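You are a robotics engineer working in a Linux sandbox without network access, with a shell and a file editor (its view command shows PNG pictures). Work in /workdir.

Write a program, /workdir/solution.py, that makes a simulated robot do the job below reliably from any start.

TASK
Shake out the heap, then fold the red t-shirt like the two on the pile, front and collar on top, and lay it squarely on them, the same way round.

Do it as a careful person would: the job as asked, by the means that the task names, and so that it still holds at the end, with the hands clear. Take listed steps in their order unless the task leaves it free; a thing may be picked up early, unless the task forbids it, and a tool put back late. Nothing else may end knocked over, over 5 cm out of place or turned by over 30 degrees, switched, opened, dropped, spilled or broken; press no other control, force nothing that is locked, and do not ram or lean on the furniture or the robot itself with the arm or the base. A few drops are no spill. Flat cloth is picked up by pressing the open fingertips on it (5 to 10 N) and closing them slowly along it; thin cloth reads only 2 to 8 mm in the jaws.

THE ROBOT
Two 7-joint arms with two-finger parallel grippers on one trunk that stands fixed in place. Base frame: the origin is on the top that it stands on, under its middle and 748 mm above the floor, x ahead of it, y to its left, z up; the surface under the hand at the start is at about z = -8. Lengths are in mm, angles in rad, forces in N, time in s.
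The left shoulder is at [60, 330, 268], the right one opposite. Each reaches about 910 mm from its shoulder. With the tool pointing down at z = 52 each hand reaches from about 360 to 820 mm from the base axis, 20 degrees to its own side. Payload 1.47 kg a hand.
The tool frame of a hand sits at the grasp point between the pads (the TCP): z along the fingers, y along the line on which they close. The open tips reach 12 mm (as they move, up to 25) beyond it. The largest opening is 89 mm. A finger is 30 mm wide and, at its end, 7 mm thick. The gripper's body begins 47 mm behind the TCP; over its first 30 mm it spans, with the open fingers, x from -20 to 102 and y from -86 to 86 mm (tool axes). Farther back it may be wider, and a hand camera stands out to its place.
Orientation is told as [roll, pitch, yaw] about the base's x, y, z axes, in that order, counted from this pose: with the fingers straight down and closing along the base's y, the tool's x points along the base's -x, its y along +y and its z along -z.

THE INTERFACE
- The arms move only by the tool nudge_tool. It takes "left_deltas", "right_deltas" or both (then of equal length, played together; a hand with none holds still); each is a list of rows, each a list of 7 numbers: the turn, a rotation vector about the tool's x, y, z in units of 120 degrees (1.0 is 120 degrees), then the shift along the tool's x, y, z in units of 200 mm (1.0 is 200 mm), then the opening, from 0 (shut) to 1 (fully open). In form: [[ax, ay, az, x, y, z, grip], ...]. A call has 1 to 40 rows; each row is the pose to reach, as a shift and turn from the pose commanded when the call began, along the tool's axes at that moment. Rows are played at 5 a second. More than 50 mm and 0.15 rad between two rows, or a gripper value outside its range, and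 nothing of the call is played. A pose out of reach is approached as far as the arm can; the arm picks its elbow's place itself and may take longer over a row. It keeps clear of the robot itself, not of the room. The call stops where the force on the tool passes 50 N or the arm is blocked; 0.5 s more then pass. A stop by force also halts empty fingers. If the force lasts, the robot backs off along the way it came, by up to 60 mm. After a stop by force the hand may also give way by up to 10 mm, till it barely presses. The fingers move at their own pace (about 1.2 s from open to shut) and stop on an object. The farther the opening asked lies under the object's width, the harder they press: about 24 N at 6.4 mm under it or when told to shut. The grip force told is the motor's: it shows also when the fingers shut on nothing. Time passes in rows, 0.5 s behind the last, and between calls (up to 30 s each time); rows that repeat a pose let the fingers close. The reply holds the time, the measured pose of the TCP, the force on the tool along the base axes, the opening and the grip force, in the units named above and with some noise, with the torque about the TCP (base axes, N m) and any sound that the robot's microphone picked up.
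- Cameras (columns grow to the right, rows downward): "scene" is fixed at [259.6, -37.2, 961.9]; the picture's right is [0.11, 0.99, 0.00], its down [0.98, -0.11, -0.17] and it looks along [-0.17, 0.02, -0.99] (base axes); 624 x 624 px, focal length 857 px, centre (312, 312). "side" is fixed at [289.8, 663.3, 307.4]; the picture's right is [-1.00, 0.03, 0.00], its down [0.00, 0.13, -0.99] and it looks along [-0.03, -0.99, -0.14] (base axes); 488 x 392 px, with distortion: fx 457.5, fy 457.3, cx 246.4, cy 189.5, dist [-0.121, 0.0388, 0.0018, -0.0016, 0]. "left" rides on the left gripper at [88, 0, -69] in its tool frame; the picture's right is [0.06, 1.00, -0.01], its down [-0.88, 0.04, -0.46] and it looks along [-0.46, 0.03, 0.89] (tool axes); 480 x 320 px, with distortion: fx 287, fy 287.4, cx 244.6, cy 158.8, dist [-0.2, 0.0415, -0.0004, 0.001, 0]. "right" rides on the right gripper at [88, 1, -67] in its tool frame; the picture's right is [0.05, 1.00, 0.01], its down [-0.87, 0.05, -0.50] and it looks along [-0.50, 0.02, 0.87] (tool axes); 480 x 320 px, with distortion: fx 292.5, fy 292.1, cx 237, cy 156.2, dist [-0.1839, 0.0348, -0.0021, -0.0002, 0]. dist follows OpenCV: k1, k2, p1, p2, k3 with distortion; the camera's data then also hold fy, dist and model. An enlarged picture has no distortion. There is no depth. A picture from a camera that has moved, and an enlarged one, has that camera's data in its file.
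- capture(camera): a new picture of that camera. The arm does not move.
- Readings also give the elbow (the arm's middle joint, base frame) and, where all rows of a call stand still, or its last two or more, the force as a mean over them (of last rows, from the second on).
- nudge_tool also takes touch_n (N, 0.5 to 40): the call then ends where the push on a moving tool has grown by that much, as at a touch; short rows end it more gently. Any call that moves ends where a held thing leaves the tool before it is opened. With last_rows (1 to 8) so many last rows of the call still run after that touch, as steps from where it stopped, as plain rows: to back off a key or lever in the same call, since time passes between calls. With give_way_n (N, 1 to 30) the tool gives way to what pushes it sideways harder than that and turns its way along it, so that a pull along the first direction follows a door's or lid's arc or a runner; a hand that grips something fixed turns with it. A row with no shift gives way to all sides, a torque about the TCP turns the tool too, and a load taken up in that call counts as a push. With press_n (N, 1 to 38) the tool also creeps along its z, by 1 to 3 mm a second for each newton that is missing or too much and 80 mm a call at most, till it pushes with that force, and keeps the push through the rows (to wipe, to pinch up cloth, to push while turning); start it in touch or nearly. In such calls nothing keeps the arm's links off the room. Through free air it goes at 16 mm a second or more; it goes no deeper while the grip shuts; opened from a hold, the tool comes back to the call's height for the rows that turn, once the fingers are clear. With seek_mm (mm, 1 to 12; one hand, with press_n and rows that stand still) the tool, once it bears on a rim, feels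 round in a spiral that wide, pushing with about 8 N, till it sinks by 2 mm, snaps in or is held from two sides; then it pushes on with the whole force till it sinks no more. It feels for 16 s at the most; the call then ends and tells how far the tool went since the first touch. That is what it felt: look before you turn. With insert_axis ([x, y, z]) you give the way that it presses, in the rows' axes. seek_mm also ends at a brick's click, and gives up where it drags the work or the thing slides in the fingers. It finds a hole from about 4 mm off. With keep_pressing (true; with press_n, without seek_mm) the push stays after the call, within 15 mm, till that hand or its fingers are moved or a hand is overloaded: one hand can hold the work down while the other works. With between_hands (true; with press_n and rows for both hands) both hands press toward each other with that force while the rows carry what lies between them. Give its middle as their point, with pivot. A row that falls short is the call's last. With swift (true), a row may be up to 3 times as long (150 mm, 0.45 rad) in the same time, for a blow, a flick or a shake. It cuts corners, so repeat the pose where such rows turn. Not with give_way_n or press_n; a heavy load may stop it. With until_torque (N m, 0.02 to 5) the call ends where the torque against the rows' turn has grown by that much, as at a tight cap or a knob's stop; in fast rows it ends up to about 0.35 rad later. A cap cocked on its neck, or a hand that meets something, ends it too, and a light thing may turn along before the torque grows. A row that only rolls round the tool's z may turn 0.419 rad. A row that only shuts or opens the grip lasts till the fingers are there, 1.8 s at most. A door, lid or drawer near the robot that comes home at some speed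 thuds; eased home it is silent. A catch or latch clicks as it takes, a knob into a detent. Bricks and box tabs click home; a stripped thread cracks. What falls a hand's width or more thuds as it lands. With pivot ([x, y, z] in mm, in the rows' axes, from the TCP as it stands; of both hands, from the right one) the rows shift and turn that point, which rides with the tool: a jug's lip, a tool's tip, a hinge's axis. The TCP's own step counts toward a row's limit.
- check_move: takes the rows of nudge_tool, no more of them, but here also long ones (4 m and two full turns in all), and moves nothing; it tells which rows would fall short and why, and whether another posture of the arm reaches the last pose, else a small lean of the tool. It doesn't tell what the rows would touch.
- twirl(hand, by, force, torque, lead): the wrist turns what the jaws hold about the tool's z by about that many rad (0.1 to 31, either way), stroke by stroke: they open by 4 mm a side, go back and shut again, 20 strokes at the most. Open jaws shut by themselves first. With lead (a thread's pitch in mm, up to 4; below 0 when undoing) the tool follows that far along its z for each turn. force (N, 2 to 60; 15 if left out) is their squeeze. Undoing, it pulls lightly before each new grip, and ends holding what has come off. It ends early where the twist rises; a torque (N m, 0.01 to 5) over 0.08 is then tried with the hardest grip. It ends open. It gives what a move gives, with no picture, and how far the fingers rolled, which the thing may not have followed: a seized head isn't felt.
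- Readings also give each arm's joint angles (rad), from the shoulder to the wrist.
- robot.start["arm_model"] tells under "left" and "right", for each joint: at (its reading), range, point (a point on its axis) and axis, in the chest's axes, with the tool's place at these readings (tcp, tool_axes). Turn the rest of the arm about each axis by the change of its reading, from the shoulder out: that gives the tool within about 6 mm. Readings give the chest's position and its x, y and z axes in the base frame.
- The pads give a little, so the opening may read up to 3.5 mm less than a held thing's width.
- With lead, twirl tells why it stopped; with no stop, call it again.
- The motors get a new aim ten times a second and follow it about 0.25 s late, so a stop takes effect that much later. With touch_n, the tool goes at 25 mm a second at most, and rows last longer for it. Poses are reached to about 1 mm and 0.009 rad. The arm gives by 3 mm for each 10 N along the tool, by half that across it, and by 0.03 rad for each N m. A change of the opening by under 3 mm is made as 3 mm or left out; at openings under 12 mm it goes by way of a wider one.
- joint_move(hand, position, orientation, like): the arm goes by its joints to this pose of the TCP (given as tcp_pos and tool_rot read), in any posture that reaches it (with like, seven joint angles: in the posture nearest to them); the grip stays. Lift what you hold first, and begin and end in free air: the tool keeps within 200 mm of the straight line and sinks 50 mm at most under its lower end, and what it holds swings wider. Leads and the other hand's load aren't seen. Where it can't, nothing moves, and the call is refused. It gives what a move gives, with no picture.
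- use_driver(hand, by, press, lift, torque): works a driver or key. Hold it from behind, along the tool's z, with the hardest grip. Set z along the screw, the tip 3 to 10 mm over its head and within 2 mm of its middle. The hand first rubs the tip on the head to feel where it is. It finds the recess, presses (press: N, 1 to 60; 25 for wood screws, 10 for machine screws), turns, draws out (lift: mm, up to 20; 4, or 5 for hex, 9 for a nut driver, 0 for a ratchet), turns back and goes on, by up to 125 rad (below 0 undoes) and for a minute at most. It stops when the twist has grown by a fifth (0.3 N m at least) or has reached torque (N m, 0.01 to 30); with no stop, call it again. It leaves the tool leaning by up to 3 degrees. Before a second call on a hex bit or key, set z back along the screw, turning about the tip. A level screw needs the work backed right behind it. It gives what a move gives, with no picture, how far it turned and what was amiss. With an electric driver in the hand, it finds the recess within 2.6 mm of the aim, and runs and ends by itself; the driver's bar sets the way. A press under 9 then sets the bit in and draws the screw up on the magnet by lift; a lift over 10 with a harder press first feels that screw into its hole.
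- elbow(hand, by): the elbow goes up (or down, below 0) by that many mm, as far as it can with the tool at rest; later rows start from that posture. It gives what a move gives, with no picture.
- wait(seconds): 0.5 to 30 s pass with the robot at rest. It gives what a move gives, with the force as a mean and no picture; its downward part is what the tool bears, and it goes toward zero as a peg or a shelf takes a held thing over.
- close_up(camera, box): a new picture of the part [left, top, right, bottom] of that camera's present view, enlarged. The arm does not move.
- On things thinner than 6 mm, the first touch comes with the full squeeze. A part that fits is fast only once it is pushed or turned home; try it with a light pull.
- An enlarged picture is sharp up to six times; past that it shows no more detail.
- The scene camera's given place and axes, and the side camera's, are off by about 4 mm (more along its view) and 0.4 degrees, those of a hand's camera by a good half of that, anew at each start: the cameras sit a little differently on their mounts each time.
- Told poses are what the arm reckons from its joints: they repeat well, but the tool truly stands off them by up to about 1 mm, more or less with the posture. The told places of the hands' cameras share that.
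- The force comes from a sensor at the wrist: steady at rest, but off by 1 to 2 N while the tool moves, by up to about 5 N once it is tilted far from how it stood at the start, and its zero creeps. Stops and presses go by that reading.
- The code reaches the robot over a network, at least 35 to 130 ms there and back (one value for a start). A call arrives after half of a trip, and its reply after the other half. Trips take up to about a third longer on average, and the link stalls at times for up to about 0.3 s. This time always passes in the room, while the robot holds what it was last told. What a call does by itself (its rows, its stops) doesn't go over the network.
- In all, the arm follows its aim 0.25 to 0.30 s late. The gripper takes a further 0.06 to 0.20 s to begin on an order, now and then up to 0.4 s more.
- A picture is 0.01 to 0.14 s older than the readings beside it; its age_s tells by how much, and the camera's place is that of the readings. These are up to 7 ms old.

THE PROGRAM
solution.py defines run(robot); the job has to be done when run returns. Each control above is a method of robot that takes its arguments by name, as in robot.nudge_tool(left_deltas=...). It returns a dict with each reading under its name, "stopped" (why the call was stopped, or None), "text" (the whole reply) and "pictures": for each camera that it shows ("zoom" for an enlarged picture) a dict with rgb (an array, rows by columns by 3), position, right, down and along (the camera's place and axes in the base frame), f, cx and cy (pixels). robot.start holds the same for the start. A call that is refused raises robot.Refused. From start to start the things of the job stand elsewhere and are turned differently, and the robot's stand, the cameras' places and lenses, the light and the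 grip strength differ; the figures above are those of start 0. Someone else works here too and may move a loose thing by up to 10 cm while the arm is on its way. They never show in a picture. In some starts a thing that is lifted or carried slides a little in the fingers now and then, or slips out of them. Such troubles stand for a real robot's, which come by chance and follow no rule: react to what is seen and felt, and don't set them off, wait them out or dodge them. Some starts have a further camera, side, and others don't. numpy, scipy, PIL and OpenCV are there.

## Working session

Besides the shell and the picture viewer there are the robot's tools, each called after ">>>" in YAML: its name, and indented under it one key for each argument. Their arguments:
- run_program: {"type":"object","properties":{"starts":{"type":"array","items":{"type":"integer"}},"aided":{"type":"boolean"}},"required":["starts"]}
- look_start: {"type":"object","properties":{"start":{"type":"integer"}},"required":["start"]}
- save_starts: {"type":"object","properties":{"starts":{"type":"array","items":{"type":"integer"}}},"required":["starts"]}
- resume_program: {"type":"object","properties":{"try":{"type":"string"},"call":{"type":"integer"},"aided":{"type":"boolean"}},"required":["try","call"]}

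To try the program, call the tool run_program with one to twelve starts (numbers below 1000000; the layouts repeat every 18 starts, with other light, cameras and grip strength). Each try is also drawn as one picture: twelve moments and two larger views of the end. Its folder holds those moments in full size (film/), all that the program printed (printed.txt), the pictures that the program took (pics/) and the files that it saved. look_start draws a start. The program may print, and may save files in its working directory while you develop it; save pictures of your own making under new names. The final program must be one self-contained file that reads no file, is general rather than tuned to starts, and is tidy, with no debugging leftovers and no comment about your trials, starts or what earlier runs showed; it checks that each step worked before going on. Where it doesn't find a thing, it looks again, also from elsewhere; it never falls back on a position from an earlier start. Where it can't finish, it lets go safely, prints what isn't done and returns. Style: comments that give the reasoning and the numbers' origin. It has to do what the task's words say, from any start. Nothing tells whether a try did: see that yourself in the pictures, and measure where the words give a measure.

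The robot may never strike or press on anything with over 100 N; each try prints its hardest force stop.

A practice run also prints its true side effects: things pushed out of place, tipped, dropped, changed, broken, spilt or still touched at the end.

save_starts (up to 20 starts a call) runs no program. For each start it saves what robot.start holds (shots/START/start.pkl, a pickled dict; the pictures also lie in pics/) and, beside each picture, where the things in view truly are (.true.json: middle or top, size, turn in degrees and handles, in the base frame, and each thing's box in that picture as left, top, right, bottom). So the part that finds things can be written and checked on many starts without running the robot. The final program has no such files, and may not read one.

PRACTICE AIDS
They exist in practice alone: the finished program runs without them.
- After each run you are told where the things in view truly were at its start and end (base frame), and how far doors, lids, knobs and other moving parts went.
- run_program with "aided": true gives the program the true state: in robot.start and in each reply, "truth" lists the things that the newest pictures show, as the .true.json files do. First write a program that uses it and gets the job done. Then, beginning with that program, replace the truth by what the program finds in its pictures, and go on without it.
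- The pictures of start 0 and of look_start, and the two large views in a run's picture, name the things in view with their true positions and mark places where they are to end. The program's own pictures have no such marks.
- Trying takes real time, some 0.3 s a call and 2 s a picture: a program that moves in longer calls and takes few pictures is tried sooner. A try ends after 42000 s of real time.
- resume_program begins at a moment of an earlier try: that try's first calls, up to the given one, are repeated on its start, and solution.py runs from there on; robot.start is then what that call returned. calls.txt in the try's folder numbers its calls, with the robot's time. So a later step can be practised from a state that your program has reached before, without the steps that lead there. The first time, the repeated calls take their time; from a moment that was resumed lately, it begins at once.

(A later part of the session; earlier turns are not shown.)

```bash
cd /workdir && cat src/a_head.py src/b_see.py
```

```text
"""Shake out a heaped red t-shirt, fold it like those on the pile and lay it on them.

Lengths are in mm and angles in rad, in the base frame.
"""
import contextlib
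import heapq
import itertools

import cv2
import numpy as np
from scipy import ndimage
from scipy.spatial.transform import Rotation

PI = np.pi
HANDS = ("left", "right")
SIDE = {"left": 1, "right": -1}
OTHER = {"left": "right", "right": "left"}
SHOULDER = {h: np.array([60.0, 330.0 * SIDE[h], 268.0]) for h in HANDS}
FULL_OPEN = 88.8
PAR = dict(hem_in=25, carry_in=25, taut=2, loops=4)


class Setback(Exception):
    """A step did not work; the shirt has to be looked at anew."""


class Impossible(Exception):
    """The job cannot go on."""


# ---------------------------------------------------------------- plane geometry

def heading(angle):
    return np.stack([np.cos(angle), np.sin(angle)], -1)


def angle_of(v):
    return np.arctan2(v[..., 1], v[..., 0])


def left_of(v):
    return np.array([-v[1], v[0]])


def norm(v):
    return np.linalg.norm(v, axis=-1)


def unit(v):
    return v / np.maximum(norm(v), 1e-9)[..., None]


def dot(a, b):
    return (a * b).sum(-1)


def distances(a, b):
    """From each of the points a to each of the points b."""
    pa, pb = a.reshape(-1, a.shape[-1]), b.reshape(-1, b.shape[-1])
    squares = dot(pa, pa)[:, None] + dot(pb, pb) - 2 * pa @ pb.T
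    return np.sqrt(np.maximum(squares, 0)).reshape(a.shape[:-1] + b.shape[:-1])


def wrap(angle, period=2 * PI):
    return (angle + period / 2) % period - period / 2


def excess(value, scale):
    """A soft limit: nothing below zero, 1 at `scale`, growing as the square."""
    return (np.maximum(value, 0) / scale) ** 2


def limit(beyond, warning):
    """The cost of going `beyond` a limit: it sets in `warning` before it, is 3 at the limit and
    soars past it."""
    return 3 * excess(beyond + warning, warning) + excess(beyond, warning / 60)


# ---------------------------------------------------------------- pictures

def project(picture, points):
    """Pixel places (of pixel corners, as cx and cy are) of points in the base frame."""
    rays = points - picture["position"]
    depth = np.maximum(rays @ picture["along"], 1e-3)
    x, y = rays @ picture["right"] / depth, rays @ picture["down"] / depth
    if "dist" in picture:
        k1, k2, p1, p2, k3 = picture["dist"]
        r2 = np.minimum(x * x + y * y, 2.5)      # the lens formula holds only inside the picture
        gain = 1 + r2 * (k1 + r2 * (k2 + r2 * k3))
        x, y = np.clip(x, -9, 9), np.clip(y, -9, 9)
        x, y = (x * gain + 2 * p1 * x * y + p2 * (r2 + 2 * x * x),
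                y * gain + 2 * p2 * x * y + p1 * (r2 + 2 * y * y))
    return np.stack([picture["cx"] + picture["f"] * x, picture["cy"] + picture.get("fy", picture["f"]) * y], -1)


class Grid:
    """Cells of a level plane: rows run along `axis`, columns to the left of it."""

    def __init__(self, middle, half, cell=1.0, axis=(1.0, 0.0)):
        self.cell = cell
        self.axes = np.array([axis, left_of(axis)], float)
        half = np.broadcast_to(half, 2).astype(float)
        self.origin = np.asarray(middle, float) - half @ self.axes
        self.shape = tuple(int(n) + 1 for n in 2 * half / cell)

    def place(self, cells):
        return self.origin + (np.asarray(cells) * self.cell) @ self.axes

    def places(self):
        return self.place(np.stack(np.indices(self.shape), -1))

    def read(self, field, places, outside=0.0):
        cells = (places - self.origin) @ self.axes.T / self.cell
        return ndimage.map_coordinates(field, np.moveaxis(cells, -1, 0), float, order=1, cval=outside)

    def view(self, picture, z):
        """The picture laid on the plane at height z, and which cells it covers."""
        pixels = project(picture, np.dstack([self.places(), np.full(self.shape, z)])).astype(np.float32) - 0.5
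        rgb = cv2.remap(picture["rgb"].astype(np.float32), pixels, None, cv2.INTER_LINEAR, borderMode=cv2.BORDER_REPLICATE)
        size = np.array(picture["rgb"].shape[1::-1])
        return rgb, ((pixels > 1) & (pixels < size - 2)).all(-1)


def disc(radius):
    size = 2 * int(round(radius)) + 1
    return cv2.getStructuringElement(cv2.MORPH_ELLIPSE, (size, size))


def grow(mask, radius):
    return cv2.dilate(mask.astype(np.uint8), disc(radius)) > 0


def shrink(mask, radius):
    return cv2.erode(mask.astype(np.uint8), disc(radius)) > 0


def blur(field, sigma):
    return cv2.GaussianBlur(field.astype(np.float32), (0, 0), sigma)


def largest_part(mask):
    labels, count = ndimage.label(mask)
    return labels == 1 + np.bincount(labels.ravel())[1:].argmax() if count else mask


def hues(rgb):
    """Each colour's share of the sum: the same in light and shade. The 6 grey levels keep
    near-black pixels neutral."""
    return (rgb + 6) / (rgb + 6).sum(-1, keepdims=True)


def redness(rgb):
    """Whatever the colour cast, wood and yellow cloth have their green about halfway between
    red and blue or above, and red cloth far below."""
    return hues(rgb) @ [1, -2, 1]


def yellowness(rgb):
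    """Wood may have nearly the yellow cloth's hue, but is darker and paler."""
    return np.minimum(rgb[..., 0], 1.25 * rgb[..., 1]) - 1.25 * rgb[..., 2]


def red_cloth(rgb, seen, cell):
    """The largest patch of red cloth, or None."""
    rgb = blur(rgb, 1.0 / cell)
    hue, red = hues(rgb), redness(rgb) * seen
    core = largest_part(shrink(red > max(0.22, 0.65 * blur(red, 15 / cell).max()), 12 / cell))
    around = grow(core, 70 / cell) & ~grow(core, 30 / cell) & seen
    if core.sum() * cell ** 2 < 1500 or not around.any():
        return None
    cloth, ground = np.median(hue[core], 0), np.median(hue[around], 0)
    mask = ((hue - ground) @ (cloth - ground) > 0.5 * dot(cloth - ground, cloth - ground)) & seen
    # Leads and plugs are 12 mm thick at most: cut off what is that thin, but keep the corners.
    body = ndimage.binary_propagation(core, mask=grow(shrink(mask, 8 / cell), 8 / cell) | core)
    return ndimage.binary_fill_holes(largest_part(mask & grow(body, 6 / cell)))


class Outline:
    """A patch of cloth as seen from above."""

    def __init__(self, grid, mask):
        self.grid, self.mask = grid, mask
        contour = max(cv2.findContours(mask.astype(np.uint8), cv2.RETR_EXTERNAL, cv2.CHAIN_APPROX_NONE)[0], key=len)
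        self.edge = grid.place(contour[:, 0, ::-1])
        self.middle = grid.place(ndimage.center_of_mass(mask))
        self.area = mask.sum() * grid.cell ** 2

    def covers(self, places):
        return self.grid.read(self.mask.view(np.uint8), places) > 0.5

    def reach(self, starts, direction):
        """How far from each start, along the direction, the last of the cloth lies."""
        steps = np.arange(-100.0, 600.0)
        inside = self.covers(np.asarray(starts)[..., None, :] + steps[:, None] * direction)
        return np.where(inside, steps, steps[0]).max(-1) + 0.5


def fit_line(s, values):
    """Value at s = 0, slope and typical miss of a line through the points, outliers ignored."""
    i, j = np.triu_indices(len(s), max(1, len(s) // 3))
    slope = np.median((values[j] - values[i]) / (s[j] - s[i]))
    level = np.median(values - slope * s)
    return level, slope, np.mean(abs(values - level - slope * s))


class Body:
    """A shirt, open or folded, whose lower end lies flat. `hem` is the middle of that end, `up`
    points to the collar and `across` to the left of that; corners[+1] and [-1] are the end's
    corners. The sides are taken to be straight for `straight` times the width."""

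    def __init__(self, outline, hem, up, width, straight=0.5):
        self.outline = outline
        for _ in range(2):
            across = left_of(up)
            along = np.linspace(0.1, straight, 20) * width
            sides = {s: fit_line(along, outline.reach(hem + along[:, None] * up, s * across)) for s in (1, -1)}
            over = np.linspace(-0.43, 0.43, 30) * width
            end = fit_line(over, outline.reach(hem + over[:, None] * across, -up))
            self.corners = {s: hem + s * sides[s][0] * across - (end[0] + s * sides[s][0] * end[1]) * up for s in (1, -1)}
            hem = (self.corners[1] + self.corners[-1]) / 2
            width = sum(level + slope * along.mean() for level, slope, _ in sides.values())
            up = unit(up + (sides[1][1] - sides[-1][1]) / 2 * across)
        self.hem, self.up, self.across, self.width = hem, up, left_of(up), width
        self.roughness = end[2] + sides[1][2] + sides[-1][2] + 20 * (abs(end[1]) + abs(sides[1][1] + sides[-1][1]))
        self.length = self.top(np.linspace(-0.25, 0.25, 41) * width).max()

    def at(self, along, over=0.0):
        return self.hem + np.multiply.outer(along, self.up) + np.multiply.outer(over, self.across)

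    def top(self, over):
        return self.outline.reach(self.at(0.0, over), self.up)


def find_body(outline, least_width, most_width):
    """Find the hem as the end of the outline that best fills a rectangle, or give None."""
    places = outline.grid.place(np.argwhere(outline.mask[::4, ::4]) * 4)
    share = (4 * outline.grid.cell) ** 2
    found = []
    for angle in np.radians(np.arange(0, 360, 2)):
        up = heading(angle)
        along, over = places @ up, places @ left_of(up)
        depth = 0.6 * least_width       # well short of the sleeves
        end = along < along.min() + depth
        width = np.ptp(over[end]) + 4
        if least_width < width < most_width:
            hem = along.min() * up + (over[end].min() + over[end].max()) / 2 * left_of(up)
            found.append((end.sum() * share / (width * depth), hem, up, width))
    if not found:
        return None
    fill, *guess = max(found, key=lambda item: item[0])
    if fill < 0.8:
        return None
    body = Body(outline, *guess)
    return body if body.roughness < 16 and body.width > least_width else None


def folded_body(outline, up, straight=0.8):
    """The Body of a shirt whose collar points roughly along `up` and whose sides are straight
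    for that share of its length."""
    width = sum(outline.reach(outline.middle - 20 * up, s * left_of(up)) for s in (1, -1))
    back, ahead = (outline.reach(outline.middle, s * up) for s in (-1, 1))
    return Body(outline, outline.middle - back * up, up, width, straight * (back + ahead) / width)


def lies_flat(body):
    """An open t-shirt is 4/3 as long as wide. Its shoulders are level with each other and slope
    up to the collar's two peaks; a tuck spoils one of these."""
    peaks = np.array([body.top(s * np.linspace(0.06, 0.24, 19) * body.width).max() for s in (1, -1)])
    slopes = np.array([body.top(s * np.array([0.3, 0.4]) * body.width) for s in (1, -1)])
    return bool(body.roughness < 10 and peaks.min() > 1.28 * body.width and np.ptp(peaks) < 14
                and abs(slopes[0] - slopes[1]).max() < 25 and 12 < peaks.mean() - slopes[:, 1].mean() < 60)


def overhang(body):
    """How far anything sticks out beyond a folded shirt's sides and lower end."""
    off = body.outline.edge - body.hem
    return max((abs(off @ body.across) - body.width / 2).max(), -(off @ body.up).min())


NECKLINE_SHOWS = 3.0        # grain and creases score up to about 2


def neckline(picture, z, body):
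    """How plainly the front's deep neckline shows, in percent of brightness, and how far off
    the middle. It is a dark half oval between the collar's peaks; the back has none."""
    grid = Grid(body.at(body.length), 130, axis=body.up)
    light = np.log(grid.view(picture, z)[0].sum(-1) + 20)
    cloth = shrink(body.outline.covers(grid.places()), 3)
    darkness = 100 * cloth * (blur(light * cloth, 8) / (blur(cloth, 8) + 1e-6) - blur(light, 2))
    arc = heading(np.linspace(PI - 1.1, PI + 1.1, 24))
    shapes = np.array(list(itertools.product(range(-25, 16, 2), range(-36, 37, 3), (48, 60), (46, 54, 62))))
    marks = grid.read(darkness, grid.place(130 + shapes[:, None, :2] + shapes[:, None, 2:] * arc))
    scores = np.sort(marks)[:, :16].mean(1)        # a crease darkens only a part of the arc
    return scores.max(), shapes[scores.argmax(), 1]


def yellowest(grid, rgb, seen):
    """By how much the yellowest shirt-sized patch outdoes a ring round it, and where it is."""
    yellow = blur(yellowness(rgb) * seen, 10 / grid.cell)
    every = int(20 / grid.cell)
    around = ndimage.percentile_filter(yellow[::every, ::every], 85, footprint=disc(11) > np.pad(disc(8), 3))
    lead = blur(cv2.erode(yellow, disc(40 / grid.cell)), 30 / grid.cell) - cv2.resize(around, yellow.shape[::-1])
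    return lead.max(), grid.place(np.unravel_index(lead.argmax(), lead.shape))


def find_pile(picture, z, near):
    """The folded yellow shirt about that place as a Body, or None."""
    for _ in range(2):      # the second round starts from the true middle
        grid = Grid(near, 230, 2.0)
        marks = np.array([cv2.GC_FGD, cv2.GC_PR_FGD, cv2.GC_PR_BGD, cv2.GC_BGD], np.uint8)[
            np.digitize(norm(grid.places() - near), [45, 85, 195])]
        cv2.grabCut(grid.view(picture, z)[0].astype(np.uint8), marks, None, None, None, 4, cv2.GC_INIT_WITH_MASK)
        mask = ndimage.binary_fill_holes(marks % 2 == 1)
        outline = Outline(grid, mask & grow(largest_part(shrink(mask, 10)), 16))
        near = outline.middle
    _, size, angle = cv2.minAreaRect(outline.edge.astype(np.float32))
    if min(size) < 130 or max(size) > 300 or outline.area < 0.83 * size[0] * size[1]:
        return None
    bodies = [folded_body(outline, heading(np.radians(angle) + k * PI / 2)) for k in range(4)]
    pile = max(bodies, key=lambda body: neckline(picture, z, body)[0] - 0.3 * body.roughness)
    return pile if pile.roughness < 11 and neckline(picture, z, pile)[0] > NECKLINE_SHOWS else None


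def matching_height(first, second, middle, heights):
    """The height at which two pictures of the cloth round `middle` agree best."""
    grid, scores = Grid(middle, 65), []
    for z in heights:
        a, b = (blur(grey, 1) - blur(grey, 8) for grey in (grid.view(p, z)[0].sum(-1) for p in (first, second)))
        scores.append(np.corrcoef(a.ravel(), b.ravel())[0, 1])
    return heights[np.argmax(scores)]


def drift(picture, z, outline, middle, half, tint):
    """How far the part of an outline round `middle` has been moved, as a hand's camera sees it
    from close by. It is zero unless another place fits its edge far better."""
    cell, span = 3.0, 37        # things get moved by 100 mm at most
    rgb, seen = Grid(middle, half + span * cell, cell).view(picture, z)
    seen &= ~grow(rgb.max(-1) < 0.5 * np.percentile(rgb.max(-1), 80), 2)      # the black fingers
    if tint is not redness:
        seen &= ~grow(redness(rgb) > 0.3, 2)                                  # the shirt in them
    cloth = outline.covers(Grid(middle, half, cell).places())
    contrast, shown = 0.0, True
    for sign, band in ((1, shrink(cloth, 2) & ~shrink(cloth, 8)), (-1, grow(cloth, 8) & ~grow(cloth, 2))):
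        total, count = (cv2.matchTemplate(field.astype(np.float32), band.astype(np.float32), cv2.TM_CCORR)
                        for field in (tint(rgb) * seen, seen))
        contrast, shown = contrast + sign * total / (count + 1), shown & (count > 0.3 * band.sum())
    best = np.unravel_index((contrast * shown).argmax(), shown.shape)
    moved = shown[span, span] and contrast[span, span] < 0.5 * contrast[best]
    return (np.array(best) - span) * cell * moved


# ---------------------------------------------------------------- the bench

def bare_wood(grid, rgb, seen):
    """Which cells are bare bench. Its grain runs roughly along the grid's rows."""
    colour = np.log(blur(rgb, 0.7) + 8)
    ahead = seen & (norm((grid.places() - (330, 0)) / (180, 400)) < 1)
    tint = blur(colour, 1.5) - np.median(colour[ahead], 0)
    shade = np.maximum(-tint.mean(-1), 0)       # dark corners of a picture are also greyer
    wooden = seen & (np.ptp(tint, axis=-1) < 0.27 + 0.2 * shade) & (shade < 0.8) & (tint.mean(-1) < 0.35)
    # Leads are too thin to show their colour, but they interrupt the grain.
    odd = norm(colour - ndimage.median_filter(colour, (1, 13, 1)))
    noise = np.median(odd[ahead])
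    thin = ndimage.binary_propagation(odd > 0.1 + 3 * noise, np.ones((3, 3)), odd > 0.04 + 2.5 * noise)
    labels, _ = ndimage.label(thin | ~wooden, np.ones((3, 3)))
    return shrink((labels == 0) | (np.bincount(labels.ravel())[labels] < 10), 1)


def far_edge(grid, views):
    """The bench's far edge as (normal, distance), from pairs of colours and bare cells: the
    first straight line across at which the wood ends or its colour steps."""
    def lines(ahead):
        strip = Grid(580 * ahead, (280, 260), 4.0, ahead).places()
        colours = [[grid.read(np.log(rgb[..., k] + 8), strip) for k in range(3)] for rgb, _ in views]
        return strip[:, 0] @ ahead, np.array(colours), np.array([[grid.read(1.0 * bare, strip)] for _, bare in views])

    ahead = max(heading(np.radians(np.arange(-20, 20.1, 0.5))),
                key=lambda way: (np.diff(lines(way)[1].mean(-1)[..., 48:118]) ** 2).sum())
    depths, colours, bare = lines(ahead)
    colour = ((colours * bare).sum(-1) / (bare.sum(-1) + 1e-6)).mean(0).T
    share = bare.mean(-1).min((0, 1))
    for row in np.flatnonzero(depths > 480):
        usual = np.median(colour[row - 25:row - 3], 0)
        grain, change = abs((colour[row - 40:row - 3] - usual).mean(1)).max(), colour[row] - usual
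        if share[row] < 0.5 * share[row - 5] or np.ptp(change) > 0.1 or abs(change.mean()) > 0.08 + grain:
            break
    return ahead, depths[row]


class Room:
    """What the arms and the shirt have to keep clear of. There may be a wall at the bench's far
    edge, and one right behind the robot's feet."""

    def __init__(self):
        self.grid = Grid((390, 0), (520, 900), 4.0)
        self.level = 0.0                                # the robot stands on the bench
        self.ahead, self.depth = heading(0.0), 560.0    # no farther than the hands are at first
        self.heights = self.margins = np.zeros(self.grid.shape)
        self.pile, self.pile_top = None, None

    def on_bench(self, places):
        return places @ self.ahead < self.depth

    def survey(self, pictures):
        grid, places = self.grid, self.grid.places()
        shown = [grid.view(picture, self.level) for picture in pictures]
        views = [(rgb, bare_wood(grid, rgb, seen)) for rgb, seen in shown]
        self.ahead, self.depth = far_edge(grid, views[:2])
        free = np.any([bare for _, bare in views], 0)
        for rgb, seen in shown:
            shirt = red_cloth(rgb, seen & self.on_bench(places) & ndimage.binary_fill_holes(grow(free, 20)), grid.cell)
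            if shirt is not None:
                free |= grow(shirt, 24 / grid.cell)     # with its shadow
        # Without depth, take a thing to be twice as high as it is wide, up to a chart's height.
        things = ~free & self.on_bench(places) & (places[..., 0] > 300)
        self.heights = cv2.dilate(np.minimum(270, 4 * grid.cell * ndimage.distance_transform_edt(things)), disc(10))
        feet = (norm(places) < 60) | (abs(abs(places) - (60, 330)).max(-1) < 72)
        self.margins = grid.cell * sum(sign * ndimage.distance_transform_edt(cells) for sign, cells in (
            (1, free & ~feet & self.on_bench(places)), (-1, ~free | feet | ~self.on_bench(places))))

    def set_pile(self, pile, top):
        self.pile, self.pile_top = pile, top
        self.heights = self.heights * (norm(self.grid.places() - pile.outline.middle) > 300)

    def off_pile(self, places):
        pile = self.pile
        off = places - pile.at(pile.length / 2)
        beyond = abs(np.stack([off @ pile.up, off @ pile.across], -1)) - (pile.length / 2 + 5, pile.width / 2 + 8)
        return norm(np.maximum(beyond, 0)) + np.minimum(beyond.max(-1), 0)

    def margin(self, places):
        """How far each place lies inside the free part of the bench."""
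        return np.minimum(self.grid.read(self.margins, places, -99), self.off_pile(places))

    def cost(self, balls, spare=0.0):
        depths = balls[..., :2] @ self.ahead
        ahead = (depths + BALL_RADII).max(-1) + spare + 5 - self.depth
        behind = -150 - (depths - BALL_RADII).min(-1)
        bottoms = (balls[..., 2] - BALL_RADII)[..., 3:]         # the fingers have to go low
        things = (self.grid.read(self.heights, balls[..., 3:, :2]) - bottoms).max(-1)
        floor = np.where(self.off_pile(balls[..., 3, :2]) < 20, self.pile_top + 12, self.level) if self.pile else self.level
        return limit(ahead, 30) + limit(behind, 30) + excess(things, 40) + limit(floor - bottoms[..., 0], 15)
```

```bash
cd /workdir && cat src/c_arm.py
```

```text
# ---------------------------------------------------------------- the arms' geometry
# A pose is [x, y, z, yaw, lean_x, lean_y, opening]: x and y of the middle between the
# fingertips, z of their lowest corner, a yaw that is never wrapped (so that a straight line
# between two poses turns the wrist the allowed way round), and the way the wrist leans.

def tip_reach(opening):
    """How far the tips stand beyond the TCP: they swing on 55 mm links, from 12 mm when open
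    to 25 mm when nearly shut."""
    return np.sqrt(55.0 ** 2 - (35.5 - (FULL_OPEN - opening) / 2) ** 2) - 30.0


def tool_axes(pose):
    flat = np.reshape(pose, (-1, 7))
    zero = np.zeros(len(flat))
    turn = (Rotation.from_rotvec(np.stack([-flat[:, 5], flat[:, 4], zero], 1))
            * Rotation.from_rotvec(np.stack([zero, zero, flat[:, 3]], 1)))
    return (turn.as_matrix() * [-1, 1, -1]).reshape(np.shape(pose)[:-1] + (3, 3))


def tcp_offset(pose, axes):
    """From a pose's x, y, z to its TCP. A tip is 7 mm thick, and about 24 mm of the finger's
    30 mm width are left between its bevels."""
    opening = pose[..., 6]
    offset = -tip_reach(opening)[..., None] * axes[..., 2]
    offset[..., 2] += 12 * abs(axes[..., 2, 0]) + (opening / 2 + 7) * abs(axes[..., 2, 1])
    return offset


def shifted(pose, by=(0, 0), up=0.0, opening=None):
    pose = pose + [by[0], by[1], up, 0, 0, 0, 0]
    if opening is not None:
        pose[6] = opening
    return pose


def resting(hand, bearing):
    """A pose in the middle of all the joints' ranges, at that bearing from the shoulder."""
    return np.array([*(SHOULDER[hand][:2] + 320 * heading(bearing)), 380, PI + bearing, 0, 0, FULL_OPEN])


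PARKED = {hand: resting(hand, 0.75 * SIDE[hand]) for hand in HANDS}     # out of the other's view

# Links as in robot.start["arm_model"]: shoulder to elbow, elbow to wrist, the wrist's sideways
# step, and from there to the TCP. The elbow is set off, so that the axes of upper arm and
# forearm make these angles with their chords.
UPPER_ARM, FOREARM, WRIST_STEP, HAND_LENGTH = 297.7, 351.2, 76.0, 247.0
UPPER_SKEW, FOREARM_SKEW = 0.177, 0.222

# Balls that cover fingers, knuckles (2), camera, gripper (2), flange, wrist, forearm (3), elbow
# and upper arm, with 10 mm or so to spare. Only the first nine can meet the robot's trunk.
BALL_RADII = np.array([24, 40, 40, 30, 52, 48, 52, 58, 58, 60, 64, 72, 72.0])
OUTER_BALLS = 9
# x, y, z, radius of the space that the controller keeps clear: round both arms' columns, and
# round the mast between them, which leans backwards.
TRUNK_BALLS = np.array([[60, y, z, 97] for y in (330, -330) for z in (20, 80, 140, 200, 268)]
                       + [[10, 0, 50, 62], [60, 0, 55, 35]]
                       + [[-0.2 * z, 0, z, 37] for z in range(130, 900, 60)], float)


def arm_balls(hand, elbow, forearm, wrist, tcp, x, y, z):
    return np.stack([tcp, tcp - 65 * z + 32 * y, tcp - 65 * z - 32 * y, tcp + 88 * x - 69 * z,
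                     tcp - 125 * z - 8 * x, tcp - 185 * z, tcp - HAND_LENGTH * z, wrist, wrist - 90 * forearm,
                     wrist - 180 * forearm, wrist - 270 * forearm, elbow, (elbow + SHOULDER[hand]) / 2], -2)


def arm_shape(hand, poses):
    """The arm's balls and joint angles with the elbow up, and a cost for nearing its limits."""
    axes = tool_axes(poses)
    x, y, z = axes[..., 0], axes[..., 1], axes[..., 2]
    tcp = poses[..., :3] + tcp_offset(poses, axes)
    flange = tcp - HAND_LENGTH * z
    shoulder = SHOULDER[hand]
    step = unit((flange - shoulder) * [1, 1, 0]) + [0, 0, 1]
    for _ in range(3):      # the wrist's step lies in the plane of forearm and tool
        step = unit(step - dot(step, z)[..., None] * z)
        wrist = flange - WRIST_STEP * step
        stretch, line = norm(wrist - shoulder), unit(wrist - shoulder)
        outward = unit(line * [1, 1, 0])
        hinge = np.cross([0, 0, 1], outward)
        along = np.clip((stretch ** 2 + UPPER_ARM ** 2 - FOREARM ** 2) / (2 * stretch), -UPPER_ARM, UPPER_ARM)
        elbow = shoulder + along[..., None] * line + np.sqrt(UPPER_ARM ** 2 - along ** 2)[..., None] * np.cross(line, hinge)
        chord = unit(wrist - elbow)
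        forearm = np.cos(FOREARM_SKEW) * chord + np.sin(FOREARM_SKEW) * np.cross(hinge, chord)
        step = forearm + 0.2 * step
    step = unit(flange - wrist)
    nominal = poses[..., 3] - angle_of(flange - shoulder) - PI
    roll = nominal + wrap(np.arctan2(dot(y, step), dot(x, step)) - nominal)
    upper, fore = (np.arctan2(dot(v, outward), v[..., 2]) for v in (elbow - shoulder, forearm))
    bend = np.cross(step, z)
    twist = np.arctan2(dot(np.cross(hinge, bend), forearm), dot(hinge, bend))
    mirror = -SIDE[hand]
    joints = np.stack([mirror * angle_of(outward), upper - UPPER_SKEW, 0 * upper, fore - upper + UPPER_SKEW,
                       mirror * twist, np.arctan2(dot(forearm, step), dot(forearm, z)), -mirror * roll], -1)
    balls = arm_balls(hand, elbow, forearm, wrist, tcp, x, y, z)
    gaps = distances(balls[..., :OUTER_BALLS, :], TRUNK_BALLS[:, :3]) - TRUNK_BALLS[:, 3]
    gap = (gaps.min(-1) - BALL_RADII[:OUTER_BALLS]).min(-1)
    cost = (limit(stretch - 636, 40)                        # the arm is straight at 649
            + limit(170 - stretch, 90)                      # and folded up tight at 145
            + limit(100 - dot(wrist - shoulder, outward), 140)      # the shoulder's singular pose
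            + limit(abs(roll) - 2.95, 0.5)                  # the last joint ends at 3.05
            + limit(abs(twist) - 1.9, 0.8)
            + limit(5 - gap, 35))
    return balls, joints, cost


def arms_gap(a, b):
    """The clearance between each of one arm's shapes and each of the other's."""
    return ((distances(a, b) - BALL_RADII).min(3) - BALL_RADII[:, None]).min(1)


class Choices:
    """The best few of the poses among which one hand may choose at one moment."""

    def __init__(self, hand, poses, cost, room, spare=0.0):
        balls, _, strain = arm_shape(hand, poses)
        cost = cost + strain + room.cost(balls, spare)
        best = np.argsort(cost)[:26]
        self.poses, self.balls, self.cost, self.spare = poses[best], balls[best], cost[best], spare

    def beside(self, other):
        return self.cost[:, None] + other.cost + limit(self.spare - arms_gap(self.balls, other.balls), 35)


# Leans as (sideways, along the jaw): where the fingertips press on the cloth both have to touch,
# so there the hand may only lean sideways.
PRESSING_LEANS = np.outer(np.linspace(-0.45, 0.45, 7), [1, 0])
FREE_LEANS = np.array([lean for lean in itertools.product(np.linspace(-1.05, 1.05, 15), np.linspace(-1, 1, 9))
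                       if np.hypot(*lean) < 1.2])


class Station:
    """A place that the fingertips pass. `jaw` is the direction in which they close, give or
    take half a turn. Where they let go, the hand should lean by `lean`."""

    def __init__(self, xy, z, jaw, opening=0.0, lean=None, pressing=False):
        self.pose = np.array([xy[0], xy[1], z, jaw - PI / 2, 0, 0, opening], float)
        leans = PRESSING_LEANS if pressing else FREE_LEANS
        self.leans = leans @ heading(np.array([jaw - PI / 2, jaw]))
        self.cost = ((leans / (0.3 if pressing else 0.8)) ** 2).sum(1)
        if lean is not None:
            self.cost += ((leans[:, 1] - lean @ heading(jaw)) / 0.4) ** 2

    def choices(self, hand, turn, room):
        poses = np.tile(self.pose, (len(self.leans), 1))
        poses[:, 3] += turn
        poses[:, 4:6] = self.leans
        return Choices(hand, poses, self.cost, room)


def change_cost(old, new):
    """Leaning along the jaw only bends held cloth, but a change of the sideways lean wrings it."""
    before, after = (dot(poses[:, 4:6], heading(poses[:, 3])) for poses in (old, new))
    return 1.5 * distances(old[:, 4:6], new[:, 4:6]) ** 2 + 7 * abs(before[:, None] - after)


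def smoothest(left, right):
    """The cheapest way through two hands' lists of Choices, changes of lean counted in."""
    total, trail, last = 0.0, [], None
    for pair in zip(left, right):
        if last:
            a, b = (change_cost(old.poses, new.poses) for old, new in zip(last, pair))
            first = total[:, None, :] + a[:, :, None]
            second = first.min(0)[:, :, None] + b
            trail.append((first.argmin(0), second.argmin(1)))
            total = second.min(1)
        total, last = total + pair[0].beside(pair[1]), pair
    picks = [np.unravel_index(total.argmin(), total.shape)]
    for from_left, from_right in reversed(trail):
        i, j = picks[0]
        picks.insert(0, (from_left[i, from_right[i, j]], from_right[i, j]))
    return total.min(), {hand: np.array([choices.poses[pick[k]] for choices, pick in zip(track, picks)])
                         for k, (hand, track) in enumerate(zip(HANDS, (left, right)))}


AWKWARD, UNSAFE = 120, 450      # costs of a plan that goes up to some limits, and beyond them


def plan_tracks(tracks, room, begun=None):
    """Share two lists of Stations out between the hands. For each way of doing so, and each way
    round that the jaws can face, find the leans that keep the arms in range and clear. Once a
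    plan is `begun`, only its way is left. Yields (cost, {hand: poses}), best first."""
    ways = {}
    for (index, track), hand in itertools.product(enumerate(tracks), HANDS):
        middle = np.mean([s.pose[3] - angle_of(s.pose[:3] - SHOULDER[hand]) - PI for s in track])
        first = wrap(middle, PI) - middle
        turns = [first, first - PI * np.sign(first + middle)]
        if begun:
            change = begun[hand][0] - track[0].pose
            turns = [change[3]] if norm(change[:2]) < 1 else []
        ways[index, hand] = [[s.choices(hand, turn, room) for s in track] for turn in turns]
    # What the hands cost singly is a lower bound, so most pairings never need working out.
    queue = [(sum(c.cost[0] for c in left + right), (left, right)) for index in (0, 1)
             for left in ways[index, "left"] for right in ways[1 - index, "right"]]
    while queue:
        cost, way = queue.pop(np.argmin([cost for cost, _ in queue]))
        if isinstance(way, dict):
            yield cost, way
        else:
            queue.append(smoothest(*way))


def stand_off(poses, room, up):
    """Poses above these, in air free enough for the joints to take their own way from there."""
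    offsets = [np.zeros(2)] + [size * heading(k * PI / 4) for size in (40, 80) for k in range(8)]
    left, right = (Choices(hand, np.array([shifted(poses[hand], by, up) for by in offsets]),
                           norm(np.array(offsets)) / 200, room, spare=50) for hand in HANDS)
    table = left.beside(right)
    i, j = np.unravel_index(table.argmin(), table.shape)
    return {"left": left.poses[i], "right": right.poses[j]}


# ---------------------------------------------------------------- moving

class Arms:
    """Moves the hands through poses. Rows count from the pose last commanded, so that pose is
    kept here and drawn towards the readings whenever the hand bears no load."""

    def __init__(self, robot, room):
        self.robot, self.room = robot, room
        self.reading = robot.start
        self.pose = {h: self.measured(h, robot.start[h + "_gripper_width"]) for h in HANDS}

    def measured(self, hand, opening):
        tcp = np.array(self.reading[hand + "_tcp_pos"], float)
        turn = Rotation.from_euler("xyz", self.reading[hand + "_tool_rot"])
        up = turn.apply([0, 0, 1])
        lean = up[:2] / np.sinc(np.arccos(min(1.0, up[2])) / PI)
        yaw = angle_of((Rotation.from_rotvec([lean[1], -lean[0], 0]) * turn).apply([1, 0, 0]))
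        # The last joint reads 0 with the camera facing away from the shoulder.
        near = (angle_of(tcp + HAND_LENGTH * up - SHOULDER[hand]) + PI
                + SIDE[hand] * self.reading[hand + "_joint angles"][6])
        pose = np.array([0, 0, 0, near + wrap(yaw - near), lean[0], lean[1], min(opening, FULL_OPEN)])
        pose[:3] = tcp - tcp_offset(pose, tool_axes(pose))
        return pose

    def width(self, hand):
        return self.reading[hand + "_gripper_width"]

    def force(self, hand):
        return np.array(self.reading[hand + "_force"], float)

    def rows(self, paths):
        rows = {}
        for hand, path in paths.items():
            poses = np.array([self.pose[hand], *path])
            axes = tool_axes(poses)
            tcp = poses[:, :3] + tcp_offset(poses, axes)
            turns = Rotation.from_matrix(axes[0].T @ axes[1:]).as_rotvec() / np.radians(120)
            grips = np.clip(poses[1:, 6:] / FULL_OPEN, 0, 1)
            rows[hand + "_deltas"] = np.hstack([turns, (tcp[1:] - tcp[0]) @ axes[0] / 200, grips]).tolist()
        return rows

    def can(self, paths):
        try:
            return "would fall short" not in self.robot.check_move(**self.rows(paths))["text"]
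        except self.robot.Refused:
            return False

    def play(self, paths, **options):
        """One call, a row for each pose. Tells whether the hands got to the last one."""
        self.reading = self.robot.nudge_tool(**self.rows(paths), **options)
        arrived = not self.reading["stopped"]
        for hand, path in paths.items():
            seen = self.measured(hand, path[-1][6])
            error = seen - path[-1]
            error[3] = wrap(error[3])
            if "press_n" in options:
                self.pose[hand] = shifted(seen, up=-0.3 * options["press_n"])    # it gives 0.3 mm/N
            elif self.reading["stopped"] or norm(error[:3]) > 8 or norm(error[3:6]) > 0.07:
                self.pose[hand] = seen
                arrived = False
            else:
                self.pose[hand] = seen - error * (0.7 if norm(self.force(hand)) < 2 else 1.0)
        return arrived

    def move(self, paths, stride=45.0):
        """Go through the poses on straight lines, `stride` mm to a row (one figure, or one for
        each leg). A row that falls short ends its call, so the rest is then tried again."""
        legs = len(next(iter(paths.values())))
        rows, at = {hand: [] for hand in paths}, {hand: self.pose[hand] for hand in paths}
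        for leg, pace in enumerate(np.broadcast_to(stride, legs)):
            change = {hand: paths[hand][leg] - at[hand] for hand in paths}
            count = int(np.ceil(max(max(1, norm(c[:3]) / pace, np.hypot(c[3], norm(c[4:6])) / 0.12)
                                    for c in change.values())))
            for hand in paths:
                rows[hand] += [at[hand] + change[hand] * k / count for k in range(1, count + 1)]
                at[hand] = paths[hand][leg]
        misses = 0
        while rows[hand]:
            count, lagging = self.safe_rows({h: rows[h][:40] for h in paths})
            part = {h: rows[h][:count] for h in paths}
            if not self.play(part, swift=misses > 0):
                off = sum(norm((np.array(part[h]) - self.pose[h]) * [1, 1, 1, 200, 200, 200, 0]) for h in paths)
                count, misses = off.argmin() + 1, misses + 1
                if self.reading["stopped"] or off.min() > 45 or misses > 8:
                    raise Setback(self.reading["stopped"] or "an arm fell short")
            if lagging:
                with contextlib.suppress(self.robot.Refused):
                    self.reading = self.robot.elbow(hand=lagging, by=150)
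            rows = {h: rows[h][count:] for h in paths}

    def safe_rows(self, paths):
        """The controller moves the joints as little as it can, so an elbow lags behind and sinks
        to one side. Gives how many rows can run before that brings it near the wall or the other
        arm, and whose elbow has then to be raised."""
        joints = {hand: np.array(self.reading[hand + "_joint angles"]) for hand in HANDS}
        for count, poses in enumerate(zip(*paths.values()), 1):
            for hand, pose in zip(paths, poses):
                joints[hand] = self.step_joints(hand, joints[hand], pose)
            real = {hand: self.balls(hand, joints[hand][None]) for hand in HANDS}
            ideal = {**real, **{hand: arm_shape(hand, pose[None])[0] for hand, pose in zip(paths, poses)}}
            lags = {hand: norm(real[hand] - ideal[hand]).max() for hand in HANDS}
            if count > 1 and max(lags.values()) > 30 and self.hazard(**real) > self.hazard(**ideal) + 5:
                return count, max(lags, key=lags.get)
        return count, None

    def hazard(self, left, right):
        return self.room.cost(np.concatenate([left, right])).max() + limit(-arms_gap(left, right).min(), 35)

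    def step_joints(self, hand, joints, pose):
        goal = tool_axes(pose)
        for _ in range(2):
            (points,), (axes,) = self.links(hand, joints[None])
            jacobian = np.hstack([np.cross(axes[:7], points[7] - points[:7]) / 1000, axes[:7]]).T
            error = np.r_[(pose[:3] + tcp_offset(pose, goal) - points[7]) / 1000,
                          Rotation.from_matrix(goal @ axes[7:]).as_rotvec()]
            joints = joints + np.linalg.pinv(jacobian, 0.002) @ error
        return joints

    def open_wide(self):
        """Open fingers hide the least from a hand's camera."""
        if min(pose[6] for pose in self.pose.values()) < FULL_OPEN - 3:
            self.move({hand: [shifted(pose, opening=FULL_OPEN)] for hand, pose in self.pose.items()})

    def links(self, hand, postures):
        """For each posture, points on the joints' axes and the TCP; those axes and the tool's."""
        model = self.robot.start["arm_model"][hand]
        angles = postures - model["at"]
        points = np.tile(np.array([*model["point"], model["tcp"]]) + [0, 0, SHOULDER[hand][2]], (len(angles), 1, 1))
        axes = np.tile(np.array([*model["axis"], *model["tool_axes"]], float), (len(angles), 1, 1))
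        for k in range(7):
            turn = Rotation.from_rotvec(-axes[:, k] * angles[:, [k]]).as_matrix()
            points[:, k + 1:] = (points[:, k + 1:] - points[:, [k]]) @ turn + points[:, [k]]
            axes[:, k + 1:] = axes[:, k + 1:] @ turn
        return points, axes

    def balls(self, hand, postures):
        points, axes = self.links(hand, postures)
        return arm_balls(hand, points[:, 3], -SIDE[hand] * axes[:, 4], points[:, 5], points[:, 7],
                         axes[:, 7], axes[:, 8], axes[:, 9])

    def routes(self, hand, pose):
        """(cost, poses) by which the joints can get there, best first. Their way bulges, so a
        stretched or folded arm may have to take a middling posture before it swings round."""
        now, other = (np.array(self.reading[h + "_joint angles"]) for h in (hand, OTHER[hand]))
        obstacle = self.balls(OTHER[hand], other[None])
        bearings = np.clip(-SIDE[hand] * np.array([now[0] + now[2], arm_shape(hand, pose)[1][0], 0]), -1, 1)
        vias = [shifted(resting(hand, bearing), opening=pose[6]) for bearing in bearings]
        routes = []
        for poses in [[pose], [*vias[:2], pose]] + [[via, pose] for via in vias]:
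            joints = [now] + [arm_shape(hand, p)[1] for p in poses]
            balls = self.balls(hand, np.concatenate([np.linspace(a, b, 12) for a, b in zip(joints, joints[1:])]))
            routes.append((self.hazard(balls, obstacle) + 3 * len(poses), poses))
        return sorted(routes, key=lambda item: item[0])

    def swing(self, hand, pose):
        """One move by the joints. Tells whether the controller found a way."""
        axes, joints = tool_axes(pose), arm_shape(hand, pose)[1]
        if abs(joints - self.reading[hand + "_joint angles"]).max() < 0.02:
            return True
        try:
            self.reading = self.robot.joint_move(
                hand=hand, position=(pose[:3] + tcp_offset(pose, axes)).tolist(), like=joints.tolist(),
                orientation=Rotation.from_matrix(axes * [-1, 1, -1]).as_euler("xyz").tolist())
        except self.robot.Refused:
            return False
        self.pose[hand] = self.measured(hand, pose[6])
        if self.reading["stopped"]:
            raise Setback(self.reading["stopped"])
        return True

    def reach(self, goals):
        """Go through free air by the joints, which also puts the elbows up, as the plans expect."""
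        goals = {hand: shifted(pose, opening=self.pose[hand][6]) for hand, pose in goals.items()}
        while goals:
            routes = {hand: self.routes(hand, pose) for hand, pose in goals.items()}
            hand = min(goals, key=lambda h: routes[h][0][0])
            say('   route', hand, [round(c) for c, _ in routes[hand]])  #D
            sound = [poses for cost, poses in routes[hand] if cost < routes[hand][0][0] + AWKWARD]
            if not any(all(self.swing(hand, pose) for pose in poses) for poses in sound):
                self.move({hand: [goals[hand]]})
            del goals[hand]
```

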